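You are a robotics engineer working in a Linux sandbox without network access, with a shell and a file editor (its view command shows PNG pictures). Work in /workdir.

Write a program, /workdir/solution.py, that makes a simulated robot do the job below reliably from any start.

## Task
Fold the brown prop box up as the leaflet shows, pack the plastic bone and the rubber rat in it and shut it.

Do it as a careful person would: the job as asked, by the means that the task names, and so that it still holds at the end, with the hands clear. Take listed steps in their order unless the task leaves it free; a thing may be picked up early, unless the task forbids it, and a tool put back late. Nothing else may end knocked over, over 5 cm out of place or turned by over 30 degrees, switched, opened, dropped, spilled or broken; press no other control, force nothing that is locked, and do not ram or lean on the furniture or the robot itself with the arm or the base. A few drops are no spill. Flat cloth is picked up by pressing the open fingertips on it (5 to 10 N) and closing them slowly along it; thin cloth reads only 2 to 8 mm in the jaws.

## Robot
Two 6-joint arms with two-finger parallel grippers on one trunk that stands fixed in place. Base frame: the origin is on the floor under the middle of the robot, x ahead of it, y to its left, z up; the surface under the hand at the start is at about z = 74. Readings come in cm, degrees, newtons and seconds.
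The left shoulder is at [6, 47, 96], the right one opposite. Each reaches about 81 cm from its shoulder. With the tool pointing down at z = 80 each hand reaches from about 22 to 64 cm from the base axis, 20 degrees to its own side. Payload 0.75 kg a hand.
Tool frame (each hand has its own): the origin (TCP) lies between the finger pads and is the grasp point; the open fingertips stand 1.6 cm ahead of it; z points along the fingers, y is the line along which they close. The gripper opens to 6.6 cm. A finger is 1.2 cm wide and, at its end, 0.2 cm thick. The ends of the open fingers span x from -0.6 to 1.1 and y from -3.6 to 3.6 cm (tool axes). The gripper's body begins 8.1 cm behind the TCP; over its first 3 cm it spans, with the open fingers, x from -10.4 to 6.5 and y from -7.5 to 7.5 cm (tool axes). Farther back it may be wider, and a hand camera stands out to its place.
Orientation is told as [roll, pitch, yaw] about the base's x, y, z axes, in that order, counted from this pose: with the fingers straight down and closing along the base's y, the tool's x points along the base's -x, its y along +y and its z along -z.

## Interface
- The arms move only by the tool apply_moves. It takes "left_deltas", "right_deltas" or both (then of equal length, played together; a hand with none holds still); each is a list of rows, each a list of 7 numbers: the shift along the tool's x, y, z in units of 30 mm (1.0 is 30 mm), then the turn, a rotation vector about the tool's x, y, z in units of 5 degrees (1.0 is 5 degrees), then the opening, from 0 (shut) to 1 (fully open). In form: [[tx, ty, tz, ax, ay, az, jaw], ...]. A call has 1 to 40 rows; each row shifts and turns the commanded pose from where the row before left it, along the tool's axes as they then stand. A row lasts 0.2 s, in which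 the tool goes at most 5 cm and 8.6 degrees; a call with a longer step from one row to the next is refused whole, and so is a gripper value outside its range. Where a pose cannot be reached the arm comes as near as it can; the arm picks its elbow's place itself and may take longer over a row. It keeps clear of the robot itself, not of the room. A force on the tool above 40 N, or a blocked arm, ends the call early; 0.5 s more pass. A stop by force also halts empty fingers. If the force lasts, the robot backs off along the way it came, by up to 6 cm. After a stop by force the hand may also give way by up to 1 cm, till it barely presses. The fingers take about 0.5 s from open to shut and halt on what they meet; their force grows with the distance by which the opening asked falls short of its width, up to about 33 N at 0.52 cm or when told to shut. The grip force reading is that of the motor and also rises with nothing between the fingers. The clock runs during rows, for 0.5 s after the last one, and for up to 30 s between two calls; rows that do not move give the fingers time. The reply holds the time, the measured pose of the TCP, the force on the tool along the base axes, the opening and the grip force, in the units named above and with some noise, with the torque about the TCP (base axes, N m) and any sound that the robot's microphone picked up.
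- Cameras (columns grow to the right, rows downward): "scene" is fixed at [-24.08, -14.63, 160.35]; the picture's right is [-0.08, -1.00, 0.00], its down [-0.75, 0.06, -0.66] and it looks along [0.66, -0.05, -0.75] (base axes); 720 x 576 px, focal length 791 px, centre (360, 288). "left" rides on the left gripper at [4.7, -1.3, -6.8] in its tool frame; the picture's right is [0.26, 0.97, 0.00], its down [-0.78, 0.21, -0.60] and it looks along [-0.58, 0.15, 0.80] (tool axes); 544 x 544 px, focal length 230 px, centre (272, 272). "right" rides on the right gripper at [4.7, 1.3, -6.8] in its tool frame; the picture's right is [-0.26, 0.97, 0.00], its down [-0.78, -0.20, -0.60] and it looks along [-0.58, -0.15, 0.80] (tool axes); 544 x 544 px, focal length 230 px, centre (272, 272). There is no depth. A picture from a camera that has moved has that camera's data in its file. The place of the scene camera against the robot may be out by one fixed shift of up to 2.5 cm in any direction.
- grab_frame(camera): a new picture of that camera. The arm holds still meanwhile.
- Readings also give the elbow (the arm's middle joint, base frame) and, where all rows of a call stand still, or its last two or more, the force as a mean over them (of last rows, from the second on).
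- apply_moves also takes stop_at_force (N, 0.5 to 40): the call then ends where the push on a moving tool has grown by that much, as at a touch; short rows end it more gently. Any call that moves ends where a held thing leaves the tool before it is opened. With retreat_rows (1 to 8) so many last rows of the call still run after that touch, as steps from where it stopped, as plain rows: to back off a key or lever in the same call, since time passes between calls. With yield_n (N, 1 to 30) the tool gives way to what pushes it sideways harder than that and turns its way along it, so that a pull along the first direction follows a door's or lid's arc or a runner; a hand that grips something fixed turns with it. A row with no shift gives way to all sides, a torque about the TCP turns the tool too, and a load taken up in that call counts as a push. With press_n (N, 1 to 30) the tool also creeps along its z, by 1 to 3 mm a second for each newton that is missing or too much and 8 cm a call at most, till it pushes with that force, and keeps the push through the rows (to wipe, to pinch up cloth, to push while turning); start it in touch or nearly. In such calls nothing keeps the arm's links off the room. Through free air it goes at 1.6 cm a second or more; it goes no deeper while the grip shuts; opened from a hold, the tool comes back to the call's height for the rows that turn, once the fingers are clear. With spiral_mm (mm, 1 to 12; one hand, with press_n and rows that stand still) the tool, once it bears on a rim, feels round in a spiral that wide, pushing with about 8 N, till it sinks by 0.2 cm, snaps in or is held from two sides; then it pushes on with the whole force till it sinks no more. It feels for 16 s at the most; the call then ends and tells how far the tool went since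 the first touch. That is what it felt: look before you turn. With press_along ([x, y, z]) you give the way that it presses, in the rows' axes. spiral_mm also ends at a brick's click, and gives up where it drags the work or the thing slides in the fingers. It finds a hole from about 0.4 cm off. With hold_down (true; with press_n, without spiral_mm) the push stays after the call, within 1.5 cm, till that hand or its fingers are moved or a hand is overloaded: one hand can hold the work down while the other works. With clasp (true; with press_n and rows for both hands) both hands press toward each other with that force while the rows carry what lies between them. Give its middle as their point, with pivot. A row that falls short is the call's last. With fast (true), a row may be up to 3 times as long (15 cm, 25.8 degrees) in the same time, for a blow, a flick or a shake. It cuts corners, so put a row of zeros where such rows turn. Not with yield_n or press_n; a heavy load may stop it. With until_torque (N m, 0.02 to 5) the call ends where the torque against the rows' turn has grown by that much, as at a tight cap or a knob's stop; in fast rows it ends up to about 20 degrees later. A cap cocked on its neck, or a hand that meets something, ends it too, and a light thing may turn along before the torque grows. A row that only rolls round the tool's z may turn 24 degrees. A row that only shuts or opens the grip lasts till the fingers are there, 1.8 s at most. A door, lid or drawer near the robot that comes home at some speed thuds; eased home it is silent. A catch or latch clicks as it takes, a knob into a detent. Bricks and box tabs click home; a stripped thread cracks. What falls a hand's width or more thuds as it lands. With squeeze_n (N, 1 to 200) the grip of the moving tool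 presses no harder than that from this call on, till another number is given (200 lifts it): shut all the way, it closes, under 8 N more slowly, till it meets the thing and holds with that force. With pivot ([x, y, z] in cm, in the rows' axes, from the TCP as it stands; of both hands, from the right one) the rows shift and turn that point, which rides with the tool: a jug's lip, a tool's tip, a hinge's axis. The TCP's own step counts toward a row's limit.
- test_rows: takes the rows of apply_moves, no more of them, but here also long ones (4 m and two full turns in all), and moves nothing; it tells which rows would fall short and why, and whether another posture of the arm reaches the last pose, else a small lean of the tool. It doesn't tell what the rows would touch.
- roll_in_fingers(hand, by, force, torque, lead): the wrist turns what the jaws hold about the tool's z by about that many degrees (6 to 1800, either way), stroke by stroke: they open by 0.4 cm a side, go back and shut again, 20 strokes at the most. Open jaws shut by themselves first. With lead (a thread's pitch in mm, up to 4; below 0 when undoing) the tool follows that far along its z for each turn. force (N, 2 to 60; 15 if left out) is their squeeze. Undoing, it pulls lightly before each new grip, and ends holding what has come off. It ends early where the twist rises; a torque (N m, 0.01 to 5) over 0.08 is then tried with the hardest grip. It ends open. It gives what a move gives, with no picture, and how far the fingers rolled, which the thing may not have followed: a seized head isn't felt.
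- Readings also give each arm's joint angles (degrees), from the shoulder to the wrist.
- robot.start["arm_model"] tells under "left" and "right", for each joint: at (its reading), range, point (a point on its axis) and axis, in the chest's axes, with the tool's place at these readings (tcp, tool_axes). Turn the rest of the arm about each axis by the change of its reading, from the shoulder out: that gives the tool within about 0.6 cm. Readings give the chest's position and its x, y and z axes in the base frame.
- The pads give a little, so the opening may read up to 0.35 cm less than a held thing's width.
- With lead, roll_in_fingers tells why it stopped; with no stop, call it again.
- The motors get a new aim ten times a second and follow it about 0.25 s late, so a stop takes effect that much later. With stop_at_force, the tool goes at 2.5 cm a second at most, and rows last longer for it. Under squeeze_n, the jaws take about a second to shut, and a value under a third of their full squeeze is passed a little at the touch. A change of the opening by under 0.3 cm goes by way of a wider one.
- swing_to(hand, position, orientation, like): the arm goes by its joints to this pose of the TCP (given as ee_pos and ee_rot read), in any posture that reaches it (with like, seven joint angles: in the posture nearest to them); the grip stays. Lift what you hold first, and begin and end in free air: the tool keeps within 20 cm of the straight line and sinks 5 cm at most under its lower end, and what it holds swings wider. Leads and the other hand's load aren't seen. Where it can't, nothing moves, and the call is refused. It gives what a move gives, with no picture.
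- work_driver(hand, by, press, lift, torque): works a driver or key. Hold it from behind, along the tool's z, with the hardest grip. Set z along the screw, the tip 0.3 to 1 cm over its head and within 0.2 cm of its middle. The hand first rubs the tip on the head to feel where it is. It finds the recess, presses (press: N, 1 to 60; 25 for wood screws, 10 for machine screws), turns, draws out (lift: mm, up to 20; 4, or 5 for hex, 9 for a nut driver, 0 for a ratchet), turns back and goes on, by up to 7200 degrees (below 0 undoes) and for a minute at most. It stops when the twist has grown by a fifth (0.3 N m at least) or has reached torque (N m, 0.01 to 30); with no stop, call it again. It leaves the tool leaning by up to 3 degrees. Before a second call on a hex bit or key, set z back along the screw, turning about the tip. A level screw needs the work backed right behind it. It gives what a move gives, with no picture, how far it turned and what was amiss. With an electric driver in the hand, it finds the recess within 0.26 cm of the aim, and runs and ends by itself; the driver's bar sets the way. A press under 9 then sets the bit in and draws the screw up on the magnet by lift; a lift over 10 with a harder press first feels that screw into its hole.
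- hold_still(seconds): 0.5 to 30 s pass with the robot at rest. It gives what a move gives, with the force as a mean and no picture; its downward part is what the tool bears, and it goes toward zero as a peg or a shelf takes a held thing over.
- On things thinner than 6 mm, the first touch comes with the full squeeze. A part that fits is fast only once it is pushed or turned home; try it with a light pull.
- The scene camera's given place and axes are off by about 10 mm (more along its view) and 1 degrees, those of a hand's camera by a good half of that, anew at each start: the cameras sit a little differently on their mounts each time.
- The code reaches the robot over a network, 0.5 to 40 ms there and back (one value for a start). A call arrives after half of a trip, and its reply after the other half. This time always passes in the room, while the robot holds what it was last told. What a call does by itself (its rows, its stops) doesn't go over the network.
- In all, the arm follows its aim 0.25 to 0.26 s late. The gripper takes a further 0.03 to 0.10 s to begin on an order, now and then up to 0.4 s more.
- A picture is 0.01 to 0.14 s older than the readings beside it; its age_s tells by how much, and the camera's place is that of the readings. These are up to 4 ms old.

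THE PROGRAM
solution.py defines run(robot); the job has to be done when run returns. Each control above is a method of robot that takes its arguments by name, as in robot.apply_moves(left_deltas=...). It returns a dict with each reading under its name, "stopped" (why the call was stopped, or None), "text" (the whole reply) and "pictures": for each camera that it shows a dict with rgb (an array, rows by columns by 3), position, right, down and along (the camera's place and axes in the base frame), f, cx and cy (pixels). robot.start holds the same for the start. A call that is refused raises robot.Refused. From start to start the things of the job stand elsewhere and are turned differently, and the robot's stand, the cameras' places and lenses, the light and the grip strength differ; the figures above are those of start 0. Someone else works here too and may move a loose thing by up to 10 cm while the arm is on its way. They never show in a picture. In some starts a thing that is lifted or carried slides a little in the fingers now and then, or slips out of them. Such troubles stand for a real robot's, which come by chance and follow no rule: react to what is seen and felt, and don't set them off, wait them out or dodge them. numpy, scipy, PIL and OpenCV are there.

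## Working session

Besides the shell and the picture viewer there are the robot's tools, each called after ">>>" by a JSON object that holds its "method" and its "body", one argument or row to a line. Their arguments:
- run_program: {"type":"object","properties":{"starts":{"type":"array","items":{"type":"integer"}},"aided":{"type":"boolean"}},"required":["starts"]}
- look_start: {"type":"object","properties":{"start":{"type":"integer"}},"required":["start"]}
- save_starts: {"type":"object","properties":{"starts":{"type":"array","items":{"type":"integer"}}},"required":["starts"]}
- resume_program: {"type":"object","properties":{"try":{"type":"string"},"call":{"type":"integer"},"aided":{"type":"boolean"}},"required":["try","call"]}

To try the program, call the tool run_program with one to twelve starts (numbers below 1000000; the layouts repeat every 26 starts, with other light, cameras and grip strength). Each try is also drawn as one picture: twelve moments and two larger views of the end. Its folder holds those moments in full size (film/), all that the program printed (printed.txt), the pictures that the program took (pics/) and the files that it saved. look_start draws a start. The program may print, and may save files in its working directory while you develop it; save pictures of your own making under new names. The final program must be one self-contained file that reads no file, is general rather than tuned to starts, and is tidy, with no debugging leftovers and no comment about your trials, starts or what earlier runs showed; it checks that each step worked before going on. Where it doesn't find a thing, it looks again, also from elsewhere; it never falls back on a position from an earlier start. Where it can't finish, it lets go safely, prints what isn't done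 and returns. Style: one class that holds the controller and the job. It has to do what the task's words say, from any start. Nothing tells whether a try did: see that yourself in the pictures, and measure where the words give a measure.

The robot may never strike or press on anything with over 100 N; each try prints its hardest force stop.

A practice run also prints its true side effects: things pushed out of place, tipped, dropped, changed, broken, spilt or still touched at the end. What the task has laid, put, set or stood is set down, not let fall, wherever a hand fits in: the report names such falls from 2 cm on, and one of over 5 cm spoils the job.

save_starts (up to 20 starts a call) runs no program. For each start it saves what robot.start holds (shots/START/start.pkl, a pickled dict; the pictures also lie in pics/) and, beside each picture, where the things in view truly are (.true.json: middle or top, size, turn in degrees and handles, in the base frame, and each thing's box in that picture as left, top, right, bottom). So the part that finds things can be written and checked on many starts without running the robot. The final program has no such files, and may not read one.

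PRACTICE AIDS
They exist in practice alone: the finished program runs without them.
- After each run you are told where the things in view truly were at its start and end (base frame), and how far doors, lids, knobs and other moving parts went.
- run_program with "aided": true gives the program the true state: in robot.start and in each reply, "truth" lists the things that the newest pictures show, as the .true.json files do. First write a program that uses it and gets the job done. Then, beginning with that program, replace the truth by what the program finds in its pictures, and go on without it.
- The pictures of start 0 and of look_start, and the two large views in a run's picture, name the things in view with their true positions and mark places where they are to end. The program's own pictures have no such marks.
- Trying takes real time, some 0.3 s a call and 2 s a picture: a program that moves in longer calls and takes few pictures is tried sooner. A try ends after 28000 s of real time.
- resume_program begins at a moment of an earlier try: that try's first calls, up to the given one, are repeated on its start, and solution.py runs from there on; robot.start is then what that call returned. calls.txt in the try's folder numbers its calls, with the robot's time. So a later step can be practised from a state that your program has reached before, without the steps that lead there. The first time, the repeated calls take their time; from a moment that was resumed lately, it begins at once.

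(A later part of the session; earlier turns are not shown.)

```bash
cd /workdir; cat dev/lib2.py dev/ops.py
```

```text
def V(v,d=1): return '('+','.join(f'{x+0:.{d}f}' for x in np.round(v,d)+0.)+')'
KJ=A(1.4,4.2,5,.8,1.2,.17); FR=A(.15,1.14,.4,.15,.28,.17)
def grav(h,q):
    p,R,ax,pt=fk(h,q); up=unit(pt[2]-pt[1]); n=np.cross
    return sum(m*.0981*ax[1]@n(c-pt[1],[0,0,-1]) for m,c in [(0.8,pt[1]+up*21),(0.32,(pt[2]+pt[3])/2),(0.41,pt[3]-ax[3]*4),(0.72,p-R[:,2]*11.5)])
class Way:
    def __init__(s,p,R=None,F=(0,0,0),jaw=None,pt=None,n=None): s.p,s.R,s.F,s.jaw,s.pt,s.n=A(*p),R,A(*F),jaw,pt,n
class Ctl(Cal):
    def __init__(s,robot):
        super().__init__(robot)
        s.sg={h:np.zeros(6) for h in SG}; s.F={h:np.zeros(3) for h in SG}; s.pt={h:TIP for h in SG}; s.rec=[]; s.cap=39; s.low=1
    def aimed(s,h,q,sg,F):
        p,R,ax,pt=fk(h,q); g=grav(h,q)-6.5
        fr=FR+[0,.1*g,0,0,0,0]
        if F.any():
            F0=np.linalg.solve(np.hstack([np.cross(ax,(p-pt)/100),ax]),sg*fr*KJ)[:3]
            ks=np.arange(1,.6,-.04); nn=np.linalg.norm(F0+ks[:,None]*F,axis=1); k=ks[np.argmax(nn<max(s.cap,nn.min()+1.5))]; F=F*k; s.low=min(s.low,k)
        return q+sg*fr-[0,.39+.22*g,.05,0,0,0]+np.cross(ax,(p+R@s.pt[h]-pt)/100)@F/KJ
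    def row(s,h,q,sg,F,jaw):
        p,R=fk(h,s.aimed(h,q,sg,F))[:2]; p0,Ra=s.cmd[h]; d=Ra.T@(p-p0); w=VR(Ra.T@R)
        k=min(1,4.8/max(np.linalg.norm(d),1e-9),8.4/max(np.linalg.norm(w),1e-9)); d,w=d*k,w*k
        s.cmd[h]=(p0+Ra@d,Ra@RV(w))
        return [float(x) for x in (*d/3,*w/5,jaw)]
    def play(s,seq,learn=.5,tag='',pre=True,**kw):
        """seq: hand -> list of (q,F,jaw), equal lengths"""
        rows={h:[] for h in seq}
        for i in range(len(next(iter(seq.values())))):
            new={h:np.clip(s.sg[h]+(seq[h][i][0]-s.q[h])/.03,-1,1) for h in seq}
            if pre and any((abs(new[h]-s.sg[h])*FR).max()>.6 for h in seq):
                for h in seq: rows[h].append(s.row(h,s.q[h],new[h],s.F[h],s.jaw[h]))
            for h in seq:
                s.q[h],s.F[h],s.jaw[h]=seq[h][i]; s.sg[h]=new[h]
                rows[h].append(s.row(h,s.q[h],s.sg[h],s.F[h],s.jaw[h]))
        for h in seq: rows[h].append(s.row(h,s.q[h],s.sg[h],s.F[h],s.jaw[h]))
        for i in range(0,len(rows[h]),40):
            r=s.r.apply_moves(**{h+'_deltas':rows[h][i:i+40] for h in seq},**kw); s.last=r; s.note(r); s.calls+=1
            if r['stopped']: break
        extra=[l for l in r['text'].split('\n') if l.split(':')[0].replace('left_','').replace('right_','') not in STD and 'allow a turn' not in l and 'stops so far' not in l]
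        out=''
        for h in seq:
            p,R=s.meas(h); pd,Rd=fk(h,s.q[h])[:2]; o,F=s.E.box()
            e=p+R@s.pt[h]-pd-Rd@s.pt[h]
            out+=f" {h[0]} {V(s.where(h,s.pt[h]))} e{V(F.T@e)} F{V(F.T@r[h+'_force'],0)} w{r[h+'_grip_width']:.1f}"
            s.rec.append(dict(h=h,qc=ik(h,*s.cmd[h],s.q[h]),qm=readq(h,r),qd=s.q[h],sg=s.sg[h],F=r[h+'_force'],T=r[h+'_torque'],Fd=s.F[h],stop=r['stopped'],n=s.calls))
            if r['stopped'] or 'out of reach' in r['text']:
                s.cmd[h]=(p,R); s.q[h]=readq(h,r); s.F[h]=np.zeros(3); s.sg[h]=np.zeros(6)
            elif learn and (learn>.6 or not s.F[h].any()):
                s.cmd[h]=(s.cmd[h][0]+learn*(p-pd),RV(learn*VR(R@Rd.T))@s.cmd[h][1])
        extra=' '.join(extra).replace('stopped: ','').replace('the force on the tool passed its limit','F').replace(' hand','').replace('out of reach, approached as far as the arm can','OUT').split('(the readings')[0].split('; the commanded')[0]
        if tag!='-': s.say(f"#{s.calls} {tag}{out} |",s.angles(),extra[:90])
        elif extra: s.say(f"  !{s.calls}{out}",extra[:90])
        return r
    def solve(s,h,pb,Rb,pt,near):
        o,F=s.E.box(); R=F@Rb; p=o+F@A(*pb)-R@pt; x=s.E.x[s.E.sl(h)]; pm,Rm=p,R; q=near
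        for i in range(3):
            q=ik(h,pm,Rm,near)
            if margin(q)<2: s.save(); raise RuntimeError(f'no reach {h} {pb} {q}')
            if i==2: return q
            pt_,Rt=arm_true(h,q,x); pm=pm+p-pt_; Rm=R@Rt.T@Rm
    def planned(s,h):
        o,F=s.E.box(); p,R=arm_true(h,s.q[h],s.E.x[s.E.sl(h)]); return F.T@(p+R@s.pt[h]-o),F.T@R
    def mv(s,step=2,turn=5,**kw):
        plans={h:kw.pop(h) for h in SG if h in kw}; plans={h:(v if isinstance(v,list) else [v]) for h,v in plans.items()}
        seq={h:[] for h in plans}; Fb=s.E.box()[1]; cur={}
        for h in plans:
            if plans[h][0].pt is not None: s.pt[h]=plans[h][0].pt
            cur[h]=(*s.planned(h),s.F[h],s.jaw[h],s.q[h])
        for ws in zip(*plans.values()):
            n=1
            for h,w in zip(plans,ws):
                if w.R is None: w.R=cur[h][1]
                if w.jaw is None: w.jaw=cur[h][3]
                n=max(n,w.n or 1,np.linalg.norm(w.p-cur[h][0])/step,np.linalg.norm(VR(w.R@cur[h][1].T))/turn,np.linalg.norm(Fb@w.F-cur[h][2])/4)
            n=int(np.ceil(n-1e-3))
            for h,w in zip(plans,ws):
                p,R,F,j,q=cur[h]; rv=VR(w.R@R.T)
                for t in np.arange(1,n+1)/n:
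                    q=s.solve(h,p+(w.p-p)*t,RV(rv*t)@R,s.pt[h],q); seq[h].append((q,F+(Fb@w.F-F)*t,j+(w.jaw-j)*t))
                cur[h]=(w.p,w.R,Fb@w.F,w.jaw,q)
        return s.play(seq,**kw)
    def swing(s,jaw=None,**kw):
        qs={h:kw.pop(h) for h in SG if h in kw}
        for h,w in qs.items():
            if isinstance(w,Way):
                if w.pt is not None: s.pt[h]=w.pt
                if w.jaw is not None: s.jaw[h]=w.jaw
                qs[h]=s.solve(h,w.p,w.R,s.pt[h],None)
        n=int(max(max(abs(q-s.q[h]).max()/6,np.linalg.norm(fk(h,q)[0]-fk(h,s.q[h])[0])/3.5,np.linalg.norm(VR(fk(h,q)[1].T@fk(h,s.q[h])[1]))/6.5) for h,q in qs.items()))+1
        return s.play({h:[(s.q[h]+(q-s.q[h])*t,np.zeros(3),s.jaw[h] if jaw is None else jaw) for t in np.arange(1,n+1)/n] for h,q in qs.items()},pre=False,**kw)
    def travel(s,h,p,R,jaw=None): return s.swing(jaw=jaw,**{h:ik(h,p,R)})
    def ang(s,n): return s.T.get(n,{'now':0})['now']
    def wd(s,h): return s.last[h+'_grip_width']
    def shift(s):
        o,F=s.E.box(); return F.T@(A(*s.T['brown prop box']['centre'])-o)
    def angles(s,all=False):
        b=s.T['brown prop box']; o,F=s.E.box(); old=s.__dict__.setdefault('shown',{}); ch={n:t['now'] for n,t in s.T.items() if 'now' in t and abs(t['now']-(0 if all else old.get(n,0)))>2.5}; old.update(ch)
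        return ' '.join(f"{''.join(w[0] for w in n.split())}={a:.0f}" for n,a in ch.items())+f" B{V((F.T@(A(*b['centre'])-o))[:2])}{(b['yaw']-s.E.x[-1])%360-180:.0f}"+(f" t{b['tilt']}" if b['tilt'] else '')
    def save(s): pickle.dump(s.log,open('log.pkl','wb')); pickle.dump(s.rec,open('rec.pkl','wb'))
    def wait(s,t): s.last=s.r.hold_still(seconds=t); s.calls+=1; s.note(s.last); s.say(f'#{s.calls} wait',t,s.angles())
    def sync(s):
        t=s.T['brown prop box']; s.E.x[-3:-1]=t['centre'][:2]; d=(t['yaw']-s.E.x[-1])%360-180; s.E.x[-1]+=d if abs(d)>.9 else 0
    def store(s): pickle.dump({k:getattr(s,k) for k in 'E cmd q jaw T calls sg F pt'.split()}|dict(E=(s.E.x,s.E.P)),open(f'state{s.calls}.pkl','wb'))
    def load(s,f):
        d=pickle.load(open(f,'rb')); T={**d['T'],**s.T}; E=Est([0,0],0); E.x,E.P=d['E']; s.__dict__.update(d); s.E=E; s.T=T
PARK={'left':A(27,24,101),'right':A(28,-42,102)}
def begin(robot,n=5):
    b=Ctl(robot); b.start_est()
    for h,oth in (('left','right'),('right','left')):
        b.travel(oth,PARK[oth],rot([0,0,0])); b.calibrate(h,n)
    b.travel('right',PARK['right'],rot([0,0,0])); b.pic('scene'); b.store(); b.say('BEGIN')
    return b
BODY=np.array([(-10.4,2.5,-10.2),(-10.4,-2.5,-10.2),(6.5,2,-7),(6.5,-2,-7),(2,7.5,-8.1),(-2,7.5,-8.1),(2,-7.5,-8.1),(-2,-7.5,-8.1)])
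UP=A(0,0,1); CORNER=A(1.1,0,1.7)
class Flap:
    def __init__(s,b,h,hinge,u,t,L,lam=22,cs=1):
        s.b,s.h,s.h0,s.u,s.t,s.L,s.lam,s.cs=b,h,A(*hinge,0),A(*u,0),A(*t,0),L,lam,cs
    def R(s,phi):
        f=np.radians(phi); c=s.u*np.cos(f)+UP*np.sin(f); l=np.radians(s.lam)
        z=(s.u*np.sin(f)-UP*np.cos(f))*np.cos(l)+s.t*np.sin(l); R=aim(z,c)
        return (R if s.cs*R[:,0]@s.t<0 else aim(z,-c)),c
    def way(s,ui,z,phi,w,cmd=None,F=0,n=None):
        R,c=s.R(phi)
        return Way(s.h0+s.u*ui+UP*z+c*w/2,R,F=(0,0,-F),jaw=np.clip((w if cmd is None else cmd)/6.59,0,1),pt=CORNER if s.cs>0 else A(-.6,0,1.7),n=n)
    def width(s,ui,phi,al):
        a,f=np.radians([al,phi]); return (s.L*np.cos(a)-ui)*np.cos(f)+(s.L*np.sin(a)-.15)*np.sin(f)
    def stroke(s,ui,al0,phi0,phi1,F,bite):
        a=np.radians(al0); r0=A(s.L*np.cos(a)-ui,s.L*np.sin(a)-.15); f=np.radians(phi0); hgt=r0@[-np.sin(f),np.cos(f)]
        out=[]
        for phi in np.r_[phi0+3,np.linspace(phi0+7,phi1,int((phi1-phi0-7)/5)+2)]:
            al=np.arange(0,120,.5); f=np.radians(phi); hh=-(s.L*np.cos(np.radians(al))-ui)*np.sin(f)+(s.L*np.sin(np.radians(al))-.15)*np.cos(f)
            al=al[np.argmin(abs(hh-hgt)+(al>phi+80))]; w=s.width(ui,phi,al); out.append(s.way(ui,.3,phi,w,w-bite,F))
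        return out,al,w
    def fold(s,sq=6,F=9,top=40,ui=-.55):
        b,h=s.b,s.h; mv=lambda w,**k:b.mv(**{h:w},**k); w0=s.L-ui; W=min(6.55,w0+1.3)
        b.swing(**{h:s.way(ui-.25,7,-4.5,W)}); mv(s.way(ui-.25,1.5,-4.5,W))
        mv([s.way(ui-.25,.4,-4.5,W,F=3,n=3),s.way(ui-.25,.4,-4.5,w0,F=3,n=3)],tag='touch')
        ui2=ui-.25
        mv([s.way(ui2,.3,-2.7,w0,F=F,n=2),s.way(ui2,.3,-2.7,w0,w0-.6,F,n=1),s.way(ui2,.3,-2.7,w0,w0-.6,F,n=3)],squeeze_n=sq,tag='bite')
        s.h0=s.h0+s.u*(ui2-ui)
        al=0; phi0=-2.7
        for k in range(2):
            ws,al,w=s.stroke(ui,al,phi0,top,F,.6); mv(ws,tag=f'stroke{k} a{al:.0f} w{w:.1f}')
            al-=21; w=s.width(ui,0,al); phi0=0
            mv([s.way(ui,.3,top,W,F=F,n=3),s.way(ui,.3,0,W,F=F)],tag='back')
            if k==0: mv([s.way(ui,.3,0,w,w-.6,F,n=4),s.way(ui,.3,0,w,w-.6,F,n=3)],tag=f'rebite w{w:.1f}')
        mv([s.way(ui,.3,0,w,F=F,n=4),s.way(ui,.3,8,w/2,F=F/2,n=4),s.way(-.15,.5,0,.3,0,n=4),s.way(-.15,.5,0,.3,0,n=3)],squeeze_n=12,tag='pinch')
    def bend(s,phi,hold=0):
        b,h=s.b,s.h; mv=lambda w,**k:b.mv(**{h:w},**k)
        P=lambda f,w=.3,c=0,n=None:s.way(-.35*np.sin(np.radians(f))-w/2*np.cos(np.radians(f)),.15+.35*np.cos(np.radians(f))-w/2*np.sin(np.radians(f)),f,w,c,n=n)
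        mv([P(0,n=5),P(0,n=2),P(phi/2),P(phi),P(phi,n=2)],learn=0,tag=f'bend{phi}')
        if hold: b.wait(hold)
        f=max(0,phi-20); mv([P(f),s.way(-2,1.5,0,4,n=5),s.way(-2,1.5,0,4,n=2)],learn=0,tag='let go')
    def leave(s): s.b.mv(**{s.h:s.way(-2,8,0,4)})
def begin_right(robot,n=6):
    b=Ctl(robot); b.start_est()
    b.travel('left',PARK['left'],rot([0,0,0])); b.calibrate('right',n)
    b.travel('right',PARK['right'],rot([0,0,0])); b.pic('scene'); b.store(); b.say('BEGIN')
    return b
def score(b,h,ways):
    o,F=b.E.box(); m=99; near=None
    for w in ways:
        R=F@w.R; q=ik(h,o+F@w.p-R@(TIP if w.pt is None else w.pt),R,near)
        if q is None: return -99
        near=q; m=min(m,margin(q),q[4]-15,(q[2]-52)*.7); B=o+F@w.p+(BODY-(TIP if w.pt is None else w.pt))@R.T
        m=min(m,6*np.maximum(B[:,0]-19,B[:,2]-86).min(),6*(B[:,2]-75).min())
    return m
def best_flap(b,h,hg,u,t,L,ss,lams):
    c=[Flap(b,h,A(*hg)+A(*t)*s,u,A(*t)*sg,L,lam,cs) for s in ss for sg in (1,-1) for lam in lams for cs in (1,-1)]
    sc=[score(b,h,[f.way(-.6,.3,p,6.5) for p in range(-5,41,9)]+[f.way(-2,8,0,4)]) for f in c]; f=c[int(np.argmax(sc))]
    b.say('FLAP',hg,f.h0,f.t,f.lam,f.cs,round(max(sc))); return f
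```

```bash
cd /workdir; cat dev/fit0.py dev/est0.py dev/ops3.py dev/e15.py dev/ops4.py
```

```text
from model import *
from scipy.ndimage import map_coordinates
def flat_samples(step=.5):
    sil=[];cre=[]
    polys={n:np.array(v[3]) for n,v in PANELS.items()}
    for n,P in polys.items():
        for i in range(len(P)):
            a,b=P[i],P[(i+1)%len(P)]; L=np.linalg.norm(b-a); d=(b-a)/L; nr=A(d[1],-d[0])
            if L<.8: continue
            k=max(1,int(L/step))
            for s in (np.arange(k)+.5)/k:
                if min(s,1-s)*L<.25: continue
                p=a+s*(b-a)
                ins=lambda q:any(cv2.pointPolygonTest(Q.astype(np.float32),tuple(map(float,q)),False)>0 for Q in polys.values())
                if not any(ins(p+nr*e) for e in (.1,.4,.8)): sil.append([*p,*nr])
                elif ins(p+nr*.05) and n not in('wall top','inner wall') and (nr[0]+nr[1])>0 and abs(p[1]-13.56)>.1: cre.append([*p,*nr])
    return np.array(sil),np.array(cre)
SIL,CRE=flat_samples()
def feats(rgb):
    I=rgb.astype(np.float32)+4
    lum=I.mean(2); ref=np.percentile(lum,85)
    ch=np.log(cv2.GaussianBlur(I[...,0],(0,0),.8)/cv2.GaussianBlur(I[...,1],(0,0),.8))
    dark=cv2.morphologyEx((lum<.36*ref).astype(np.uint8),cv2.MORPH_OPEN,np.ones((7,7),np.uint8))
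    dark=cv2.dilate(dark,np.ones((7,7),np.uint8))
    return ch,np.log(lum),dark
def proj(P,R,c,f,cx,cy):
    Q=(P-c)@R.T; return Q[:,:2]/np.maximum(Q[:,2:],.5)*f+[cx-.5,cy-.5],Q
def fit(pic,R,c,sig=(1.2,4.),verbose=False):
    """R,c: camera in the box frame"""
    ch,lum,dark=feats(pic['rgb']); f,cx,cy=pic['f'],pic['cx'],pic['cy']; H,W=ch.shape
    R0,c0=R.copy(),c.copy()
    for it,(rng,sg) in enumerate([(40,14),(40,10),(30,7),(20,5),(14,3),(10,2),(8,1.3),(6,1),(6,1)]):
        rows=[]
        for kind,S in (('s',SIL),('c',CRE)):
            if kind=='c' and it<3: continue
            N=np.c_[S[:,2:],0*S[:,0]]
            P=np.c_[S[:,:2],0*S[:,0]+.3]
            if kind=='s': P[:,2]=np.where(((c-P)*N).sum(1)>0,0,.3)
            uv,Q=proj(P,R,c,f,cx,cy); T=np.cross(N,[0,0,1])
            t=proj(P+T*.05,R,c,f,cx,cy)[0]-uv; t/=np.linalg.norm(t,axis=1,keepdims=True)+1e-9
            n=np.c_[t[:,1],-t[:,0]]; dn=((proj(P+N*.05,R,c,f,cx,cy)[0]-uv)*n).sum(1)/.05; n*=np.sign(dn)[:,None]; sc=abs(dn)
            ok=(Q[:,2]>2)&(uv[:,0]>3)&(uv[:,0]<W-4)&(uv[:,1]>3)&(uv[:,1]<H-4)
            uv,Q,n,t,sc=uv[ok],Q[ok],n[ok],t[ok],sc[ok]
            d=np.arange(-rng,rng+.1,.5)
            def prof(im,off):
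                G=uv[:,None,None]+n[:,None,None]*(d[None,:,None,None]+np.reshape(off,(-1,1,1,1)))+t[:,None,None]*np.array([-2,0,2.])[None,None,:,None]
                return cv2.remap(im,G[...,0].reshape(len(uv),-1).astype(np.float32),G[...,1].reshape(len(uv),-1).astype(np.float32),cv2.INTER_LINEAR,borderMode=cv2.BORDER_REPLICATE).reshape(G.shape[:3]).mean(2)
            if len(uv)==0: continue
            bad=prof(dark.astype(np.float32),0)>.1
            if kind=='s':
                s=(prof(ch,-1)+prof(ch,-2)-prof(ch,1)-prof(ch,2))/2/.04
                if rng<10: s=(prof(ch,-1)-prof(ch,1))/.03
            else:
                w=np.maximum(sc*.35,1.5); lb=cv2.GaussianBlur(lum,(0,0),1.2)
                s=((prof(lb,w)+prof(lb,-w))/2-prof(lb,0)-.5*abs(prof(lb,w)-prof(lb,-w)))/.025
            s=np.where(bad,0,s).clip(0,None)
            pk=(s>=np.roll(s,1,1))&(s>np.roll(s,-1,1))&(s>1)
            sc_=np.where(pk,np.minimum(s,3)*np.exp(-d**2/2/(sg*2)**2),0)
            j=sc_.argmax(1); good=(sc_.max(1)>.1)&(j>0)&(j<len(d)-1); j=j.clip(1,len(d)-2); i=np.arange(len(j))
            a,b_,c_=s[i,j-1],s[i,j],s[i,j+1]; r=d[j]+.25*(a-c_)/np.minimum(a-2*b_+c_,-1e-6)
            gq=np.c_[n*f/Q[:,2:],-(n*Q[:,:2]).sum(1)*f/Q[:,2]**2]@R   # d pixel / d point
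            Pw=Q@R
            J=np.c_[-gq,-np.cross(Pw,gq)*np.pi/180]
            s0=sg*(1 if kind=='s' else np.maximum(1,sc*.12))
            w=1/(1+(r/s0)**2)**(1 if it<3 else 2)/s0**2*.3
            rows.append((J[good],r[good],w[good]))
        J,r,w=[np.concatenate(x) for x in zip(*rows)]
        x0=np.r_[c-c0,VR(R.T@R0)]; Pi=np.diag([1/sig[0]**2]*3+[1/sig[1]**2]*3)
        Hh=J.T@(J*w[:,None]); dx=np.linalg.solve(Hh+Pi,J.T@(w*r)-Pi@x0)
        c=c+dx[:3]; R=(RV(dx[3:])@R.T).T
    return R,c,Hh,(abs(r)<1.5).sum(),np.median(abs(r))
CAMP={'left':A(4.7,-1.3,-6.8),'right':A(4.7,1.3,-6.8)}
TIP=A(.25,0,1.6)
NA=30
ARM_SD=A(*[1,1,1,1.5,2.5,1.5],*[.5]*3,*[.6]*3,*[.08,.15,1,1],*[.3]*8,*[.15]*6)
def arm_true(h,q,x,want_j=False):
    p,R,ax,pt=fk(h,q); n=np.cross; up=unit(pt[2]-pt[1])
    ms=[(0.8,pt[1]+up*21,1),(0.32,(pt[2]+pt[3])/2,2),(0.41,pt[3]-ax[3]*4,3),(0.72,p-R[:,2]*11.5,5)]
    tau=A(*[sum(m*.0981*ax[j]@n(c-pt[j],[0,0,-1]) for m,c,k in ms if k>=j) for j in range(1,5)])-[8,3.4,0,0]
    p,R,ax,pt=fk(h,q+x[:6])
    scr=lambda ax,pt:np.vstack([n(ax,p-pt).T*np.pi/180,np.array(ax).T])
    Jq=scr(ax,pt)
    Ja=scr(np.array([[1,0,0],[0,1,0],n(ax[0],ax[1]),up,n(up,ax[1]),n(ax[2],ax[3]),n(ax[3],ax[4]),n(ax[4],ax[5])]),pt[[0,0,1,2,2,2,3,3]])
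    Jt=np.vstack([np.array([[1,0,0],[0,1,0],[0,0,1],up,ax[3],ax[1]]).T,np.zeros((3,6))])
    J=np.hstack([Jq,np.zeros((6,6)),Jq[:,1:5]*tau,Ja,Jt]); d=J[:,12:]@x[12:]
    return (p+d[:3],RV(d[3:])@R,J) if want_j else (p+d[:3],RV(d[3:])@R)
class Est:
    def __init__(s,o,yaw):
        s.x=np.zeros(2*NA+3); s.x[-3:]=[o[0],o[1],yaw]; s.P=np.diag(np.r_[ARM_SD,ARM_SD,.05,.05,.1]**2)
    def sl(s,h): return slice(0,NA) if h=='left' else slice(NA,2*NA)
    def box(s): return A(*s.x[-3:-1],74),RZ(s.x[-1])
    def camera(s,h,pic,read):
        x=s.x[s.sl(h)]; q=readq(h,read); p0,Rr=fk(h,q)[:2]; p,R,J=arm_true(h,q,x,True)
        Rc=np.array([pic['right'],pic['down'],pic['along']]).T
        c=p+R@(Rr.T@(pic['position']-p0)+x[6:9]); Rc=R@RV(x[9:12])@Rr.T@Rc
        u,_,vt=np.linalg.svd(Rc); Rc=u@vt
        J[:3]+=np.cross(J[3:].T,c-p).T*np.pi/180; J[:3,6:9]=R; J[3:,9:12]=R
        o,F=s.box(); G=np.zeros((6,len(s.x))); G[:,s.sl(h)]=J
        G[0,-3]=G[1,-2]=G[5,-1]=-1; G[:3,-1]=-np.cross([0,0,1],c-o)*np.pi/180
        return Rc.T@F,F.T@(c-o),np.kron(np.eye(2),F.T)@G
    def update(s,h,pic,read):
        R,c,G=s.camera(h,pic,read); N=np.diag([.03**2]*3+[.07**2]*3)
        R1,c1,Hh,n,med=fit(pic,R,c)
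        y=np.r_[c1-c,VR(R1.T@R)]
        if not n>80: return None
        Pi=np.diag([1/1.2**2]*3+[1/16]*3); C=np.linalg.inv(Hh+1e-3*np.eye(6)); y=C@(Hh+Pi)@y
        K=s.P@G.T@np.linalg.inv(G@s.P@G.T+C+N); s.x=s.x+K@y; s.P=s.P-K@G@s.P
        return n,y
def aim(z,y):
    z=unit(z); y=unit(y-z*(z@y)); return np.array([np.cross(y,z),y,z]).T
def lean(az,tilt): return A(np.sin(np.radians(tilt))*np.cos(np.radians(az)),np.sin(np.radians(tilt))*np.sin(np.radians(az)),-np.cos(np.radians(tilt)))
class Cal(Bot):
    def start_est(s):
        o,F=s.frame(); s.E=Est(o,s.T['brown prop box']['yaw']+180)
    def motor(s,h,p,R):
        x=s.E.x[s.E.sl(h)]; pm,Rm=p,R
        for i in range(3):
            q=ik(h,pm,Rm,s.q[h])
            if q is None: s.say('no ik',h,p); break
            pt,Rt=arm_true(h,q,x); pm=pm+p-pt; Rm=R@Rt.T@Rm
        return pm,Rm
    def true(s,h): return arm_true(h,readq(h,s.last),s.E.x[s.E.sl(h)])
    def W(s,h,pb,Rb,pt=TIP):
        o,F=s.E.box(); R=F@Rb; return s.motor(h,o+F@A(*pb)-R@pt,R)
    def where(s,h,pt=TIP):
        o,F=s.E.box(); p,R=s.true(h); return F.T@(p+R@pt-o)
    def look(s,h):
        u=s.E.update(h,s.pic(h),s.last); s.say('look',h,u)
    def calibrate(s,h,n=7):
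        o,F=s.E.box(); rng=np.random.default_rng(3); k=0
        while k<n:
            R=RV(rng.uniform(0,35)*unit([*rng.normal(size=2),0]))@rot([0,0,SG[h]*45+(k/(n-1)-.5)*200])
            look=R@A(-.35,0,.93)
            if look[2]>-.8: continue
            hgt=rng.uniform(8,14); tgt=o+F@A(rng.uniform(-8,4),rng.uniform(-10,12),0)
            p=tgt-look/abs(look[2])*hgt*.7; p[2]=74+hgt; q=ik(h,p,R)
            if margin(q)<8 or q[4]<25 or abs(q[3])>70 or q[2]<25 or p[0]<25: continue
            s.travel(h,p,R,jaw=1); s.look(h); k+=1
    def angles(s): return ' '.join(f"{''.join(w[0] for w in n.split())}={t['now']:.0f}" for n,t in s.T.items() if 'now' in t and abs(t['now'])>.5)+' box '+str(s.T['brown prop box']['centre'])+' '+str(s.T['brown prop box']['yaw'])+' t'+str(s.T['brown prop box']['tilt'])
    def store(s): pickle.dump(dict(x=s.E.x,P=s.E.P,cmd=s.cmd,q=s.q,jaw=s.jaw,T=s.T,calls=s.calls),open(f'state{s.calls}.pkl','wb'))
    def load(s,f):
        d=pickle.load(open(f,'rb')); s.E=Est([0,0],0); s.E.x,s.E.P,s.cmd,s.q,s.jaw,s.calls=d['x'],d['P'],d['cmd'],d['q'],d['jaw'],d['calls']; s.T={**d['T'],**s.T}
    def to(s,h,pb,Rb,pt=TIP,fix=0,**kw):
        r=s.path(h,[s.W(h,pb,Rb,pt)],quiet=True,**kw)
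        for i in range(fix):
            e=s.E.box()[1]@(A(*pb)-s.where(h,pt))
            if abs(e).max()<.07: break
            r=s.go(h,s.cmd[h][0]+e,quiet=True)
        s.say(f'#{s.calls}',h[0],'aim',A(*pb),'at',s.where(h,pt),'F',r[h+'_force'],s.angles())
        return r
def variant():
    d=os.path.dirname(os.getcwd()); n=os.path.basename(os.getcwd())
    return int(n.split('start')[1].split('_')[0])//26
def cs_(a): a=np.radians(a); return A(np.cos(a),np.sin(a))
def M(b,h,w,**k): return b.mv(**{h:w},**{'tag':'-',**k})
def st(b,h): k,b.low=b.low,1; return f"F{V(b.E.box()[1].T@b.last[h+'_force'],0)}g{b.last[h+'_grip_force']:.0f}"+(f'k{k:.1f}' if k<1 else '')
def rest(b,t): b.last=b.r.hold_still(seconds=t); b.note(b.last); b.calls+=1
def gap(f,ui,phi,al,L=None):
    """opening at which the outer finger touches the panel"""
    c=cs_(phi); up=cs_(phi+90); P=np.linspace(0,L or f.L,50)[:,None]*cs_(al)+.15*cs_(al-90)-[ui,.1]
    ok=P@up>min(0,(P@up).max()-.01); return (P[ok]@(c-.06*up)).max()
def over(f,ui,z=9,W=6.59):
    f.b.sync(); f.b.swing(**{f.h:f.way(ui,z,0,W)},tag='-'); f.b.pic(f.h); f.b.sync()
def seat(f,ui,al,W,F):
    M(f.b,f.h,[f.way(ui,f.L*cs_(al)[1]+1.5,1,W),f.way(ui,1.2,1,W)]); M(f.b,f.h,[f.way(ui,.2,1,W,F=3,n=3),f.way(ui,.2,0 if al>12 else -2.3,W,F=F,n=4)])
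def lift(f,name,ui=-.8,sq=10,F=20,top=42,turn=3.5,goal=27,to=130,hold=0,tries=5):
    """friction strokes, then the jaws close on the panel"""
    b,h=f.b,f.h; out=f'lift {name}'
    for k in range(tries):
        b.sync(); al=b.ang(name); p0=0 if al>12 else -2.3; w0=f.width(ui,p0,al); W=min(6.59,w0+.9); c=w0-1.6
        seat(f,ui,al,W,F)
        M(b,h,[f.way(ui,.2,p0,w0,w0,F,n=3),f.way(ui,.2,p0,w0,c,F,n=1),f.way(ui,.2,p0,w0,c,F,n=5)],squeeze_n=sq,step=9); w1=b.wd(h)
        M(b,h,[f.way(ui,.2,p0+3,w0,c,F,n=3),f.way(ui,.2,top,w0-.3,c,F*.8)],turn=turn); a=b.ang(name); w=b.wd(h)
        out+=f' [{al:.0f} w{w1-w0:.1f},{w-w0:.1f} {a:.0f} d{b.shift()@f.u:.1f}{st(b,h)}]'
        if al>goal and a>top+22: break
        M(b,h,[f.way(ui,.2,top,w,F=F*.8,n=1),f.way(ui,.2,top,W,F=F*.8,n=4),f.way(ui,.2,top/2,W,F=F/2),f.way(ui,1.2,top/2,W,n=3),f.way(ui,4,0,W)],learn=0)
    else: b.say(out); return False
    As=np.linspace(a,to,10); P=lambda a,phi=top,k=1,F=F*.8:f.way(ui,.2,phi,max(.3,gap(f,ui,phi,a)),max(0,gap(f,ui,phi,a)-.3*k),F)
    M(b,h,[P(x) for x in As],squeeze_n=30,learn=0); out+=f' shut {b.ang(name):.0f} d{b.shift()@f.u:.1f}{st(b,h)}'
    if hold: rest(b,hold)
    r=.6*(b.ang(name)-14); W=gap(f,ui,0,r)+1.2
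    M(b,h,[P(x,np.interp(x,[r,95,to],[0,5,top]),0) for x in np.linspace(to,r,12)]+[f.way(ui,.2,0,W,F=F/2,n=3)],learn=0); M(b,h,[f.way(ui,1,0,W,n=3),f.way(ui,7,0,W)])
    b.say(f'#{b.calls}',out,'->',b.angles()); return True
def fold(f,name,ui,table,F=18,sq=30,hold=0,marks=2):
    """table: (panel angle, roll, force)"""
    b,h=f.b,f.h; b.sync(); a0=b.ang(name); W=min(6.59,gap(f,ui,0,a0)+1)
    seat(f,ui,a0,W,F)
    T=np.array([(a0,0,F)]+[t for t in table if t[0]>a0+4]); out=f'fold {name} {ui:.1f} {a0}:'
    def P(a,k=1):
        phi=np.interp(a,T[:,0],T[:,1]); w=min(6.59,gap(f,ui,phi,a)); return f.way(ui,.2,phi,w,max(0,w-.2*k),np.interp(a,T[:,0],T[:,2])*(1 if k else .8))
    As=np.linspace(a0,T[-1,0],int((T[-1,0]-a0)/5)+2)
    for part in np.array_split(As,marks):
        r=M(b,h,[P(a) for a in part],squeeze_n=sq,learn=0); out+=f" {part[-1]:.0f}:{b.ang(name):.0f}{st(b,h)}d{b.shift()@f.u:.1f}z{b.where(h,f.way(0,0,0,0).pt)[2]-P(part[-1]).p[2]:.1f}"
        if r['stopped']: break
    if hold: rest(b,hold)
    M(b,h,[P(a,0) for a in As[::-2] if .6*(b.ang(name)-14)-3<a<=part[-1]]+[f.way(ui,.2,0,W,F=F/2,n=3)],learn=0); M(b,h,[f.way(ui,1,0,W,n=3),f.way(ui,7,0,W)])
    b.say(f'#{b.calls}',out,'->',b.angles())
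SWEEP=np.array([(-50,34,10,0,6.55),(-15,45,9.5,-1.5,6.5),(15,53,8,-4,6.5),(45,67,7,-8,6.45),(75,85,8,-15,5.5),(105,104,9,-25,4.2),(125,112,10,-27,3),(140,123,12,-27,2.05),(150,128,13,-27,1.5)])
def ear_ways(sx,sy,flip):
    S=A(sx,sy,1); p=S*[8.15-2.2,8.33-4.33,0]
    def way(a,z=.2,F=0,n=None):
        az,roll,ln,w=[np.interp(a,SWEEP[:,0],SWEEP[:,i]) for i in range(1,5)]
        c,l,up=(RZ(az)@RY(-roll)@RX(ln)).T*S
        return Way(p+UP*(z+.6*abs(l[2]))+c*w/2,aim(-up,c*flip),F=(0,0,-F),jaw=w/6.59,pt=A(.25,0,1.65),n=n)
    return way
def sweep(b,h,sx,sy,name,F=14,end=140,hold=0):
    b.sync(); As=np.r_[-50,np.arange(-15,end,7.5),end]
    sc,w=max([(score(b,h,[w(-50,8)]+[w(a) for a in As[::3]]),w) for fl in(1,-1) for w in [ear_ways(sx,sy,fl)]],key=lambda x:x[0])
    b.swing(**{h:w(-50,9)},tag='-'); b.pic(h); b.sync(); out=f'sweep {name} {sc:.0f}'
    M(b,h,[w(-50,6),w(-50,1.2)]); M(b,h,[w(-50,F=3,n=3),w(-50,F=F,n=3)])
    for part in np.array_split(As,3):
        M(b,h,[w(a,F=F) for a in part],squeeze_n=25,learn=0); out+=f" {part[-1]:.0f}:{b.ang(name):.0f}{st(b,h)}{b.angles().split(' B')[1]}"
    if hold: rest(b,hold)
    M(b,h,[w(a,F=F*.7) for a in As[::-2] if a>60],learn=0); M(b,h,[w(60,1,n=4),w(60,8)])
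    b.say(f'#{b.calls}',out,'->',b.ang(name),b.angles())
def shove(b,h,p,d,F=7):
    """drag the blank by a fingertip at p (box frame) by d (base frame)"""
    b.sync(); o,Fb=b.E.box(); p=A(*p,0); d=Fb.T@A(*d,0); c=[]
    for az in range(0,360,30):
        for tilt in(8,20,32):
            v=Fb.T@unit([*(o+Fb@p-shoulder(h))[:2],0]); R=aim(v*np.sin(np.radians(tilt))-UP*np.cos(np.radians(tilt)),A(*cs_(az),0))
            W=lambda q,z,F=0,n=None,R=R:Way(q+UP*z,R,F=(0,0,-F),jaw=0,pt=A(.25+.8*np.sign(R[2,0]*-1)*(abs(R[2,0])>.05),0,1.68),n=n)
            c.append((min(15,score(b,h,[W(p,8),W(p,0),W(p+d,0),W(p+d,8)]))-tilt*.1-abs(R[2,0])*5,W))
    sc,W=max(c,key=lambda x:x[0]); b.swing(**{h:W(p,8)},tag='-'); M(b,h,W(p,1.2)); M(b,h,[W(p,.2,3,3),W(p,.2,F,2),W(p+d,.2,F)],step=1.2); M(b,h,[W(p+d,1,n=3),W(p+d,8)])
    b.say(f'#{b.calls} shove {V(p)} {V(d)} {sc:.0f}',b.angles()); b.sync()
def place(b,x,y,p=(0,0)): shove(b,'right',p,A(x,y)-b.T['brown prop box']['centre'][:2])
def wall(b,sx,nm,v):
    h='right'; lam=10; nm+=' side'; F=[20,16,23,13][v]
    f=best_flap(b,h,(sx*8.15,0),(sx,0),(0,1),4.9,(0,),(lam,)); over(f,-1)
    if not lift(f,nm,sq=[10,9,11,8][v],F=F,hold=5,ui=[-.8,-1.2,-1.2,-.8][v]): return False
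    T=[(85,5,14),(100,25,14),(120,36,16),(140,36,18),(153,32,20)]
    for k in range(2):
        if b.ang(nm)<86: fold(f,nm,max(-4.8,4.9*cs_(b.ang(nm))[0]-5.9),T,F=14,hold=8,marks=3)
    return b.ang(nm)>80
def run(robot):
    b=begin_right(robot); v=variant()%4
    try:
        place(b,42,-21)
        ok=[wall(b,1,'left',v),wall(b,-1,'right',v)]; b.pic('scene'); b.store()
        for sx,nm,o in ((1,'left',ok[0]),(-1,'right',ok[1])):
            if o:
                for sy,n in((-1,'back'),(1,'front')): sweep(b,'right',sx,sy,f'{nm} {n} ear',hold=4,F=[14,10,14,7][v])
    except RuntimeError as e: b.say(e)
    b.travel('right',PARK['right'],rot([0,0,0])); b.pic('scene'); b.store(); b.save()
def grid(n):
    P=np.array(PANELS[n][3]); G=np.mgrid[P[:,0].min():P[:,0].max():.15,P[:,1].min():P[:,1].max():.15].reshape(2,-1).T
    G=G[[cv2.pointPolygonTest(P.astype(np.float32),tuple(map(float,g)),False)>=0 for g in G]]
    G=np.vstack([G]+[np.linspace(P[i-1],P[i],60) for i in range(len(P))]); return np.vstack([np.c_[G,0*G[:,0]+z] for z in(-.15,.15)])
GRID={n:grid(n) for n in PANELS}
def cloud(names,ang):
    T=panel_frames(ang); return np.vstack([GRID[n]@T[n][0].T+T[n][1] for n in names])
def touch(P,c,up,pts):
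    Q=(pts-P)@np.array([np.cross(up,c),c,up]).T; out=np.maximum(-Q[:,2],abs(Q[:,0])-.6-.39*Q[:,2]).clip(0,None)
    return (Q[:,1]-.07*Q[:,2]-4*out).max()
def ear_way(sx,sy,nm,rho,th,flip,lam,D,roll=4.5):
    S=A(sx,sy,1); P=A(8.15,8.33,0)+rho*A(*cs_(90+th),0); D=np.array(D)
    def way(e,z=.2,F=0,n=None,extra=0):
        az=e+np.interp(e,D[:,0],D[:,1]); w=5
        for i in range(2):
            c,lf,up=(RZ(az)@RY(-max(roll,np.degrees(.25/max(w,2))))@RX(-lam)).T*S
            w=touch(S*P+UP*(.3+.6*abs(lf[2])),c,up,cloud([nm],{nm:e,nm.split()[0]+' side':88}))
        w=np.clip(w+extra,0,6.59)
        return Way(S*P+UP*(z+.6*abs(lf[2]))+c*w/2,aim(-up,c*flip),F=(0,0,-F),jaw=w/6.59,pt=A(.25,0,1.65),n=n)
    return way
STG=[dict(rho=4.8,th=80,D=[(0,25),(70,8)],lam=(0,10,-10,20)),dict(rho=4.6,th=152,D=[(33,22),(60,32),(100,25),(145,5)],lam=(20,10,27))]
def ear(b,h,sx,sy,F=9,hold=5,stg=STG,ends=(74,148),marks=3):
    b.sync(); nm='left' if sx>0 else 'right'; name=f"{nm} {'front' if sy>0 else 'back'} ear"; e0=b.ang(name); X=3
    plans=[]
    for fl in(1,-1):
        p=[]
        for g,(a,c) in zip(stg,((0,ends[0]),(33,ends[1]))):
            p.append(max([(min(10,score(b,h,[w(a,6,extra=X)]+[w(x) for x in np.linspace(a,c,5)]))-i*.5,w) for i,lam in enumerate(g['lam']) for w in [ear_way(sx,sy,name,g['rho'],g['th'],fl,lam,g['D'])]],key=lambda x:x[0]))
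        plans.append((min(x[0] for x in p),[x[1] for x in p]))
    sc,ws=max(plans,key=lambda x:x[0]); w=ws[0]
    b.swing(**{h:w(e0,9,extra=X)},tag='-'); b.pic(h); b.sync(); out=f'ear {name} {sc:.0f}'
    M(b,h,[w(e0,6,extra=X),w(e0,1.2,extra=X)])
    for w,e1 in zip(ws,ends):
        e0=b.ang(name); out+=f' | {e0:.0f}'
        M(b,h,[w(e0,1.2,extra=X),w(e0,F=3,n=3,extra=X),w(e0,F=F,n=3,extra=X)])
        for part in np.array_split(np.linspace(e0,e1,int((e1-e0)/6)),marks):
            M(b,h,[w(a,F=F) for a in part],squeeze_n=15,learn=0); out+=f" {part[-1]:.0f}:{b.ang(name):.0f}/{b.ang(nm+' side'):.0f}{st(b,h)[-7:].split(')')[-1]}{b.angles().split(' B')[1]}"
        if hold and e1>100: rest(b,hold)
        r=.6*(e1-14)-4
        M(b,h,[w(a,F=F*.7) for a in np.linspace(e1,r,5)]+[w(r,F=F/2,extra=1,n=2),w(r,1.2,n=3,extra=1)],learn=0); b.sync()
    M(b,h,w(r,8,extra=1))
    b.say(f'#{b.calls}',out,'->',b.ang(name),b.angles())
```

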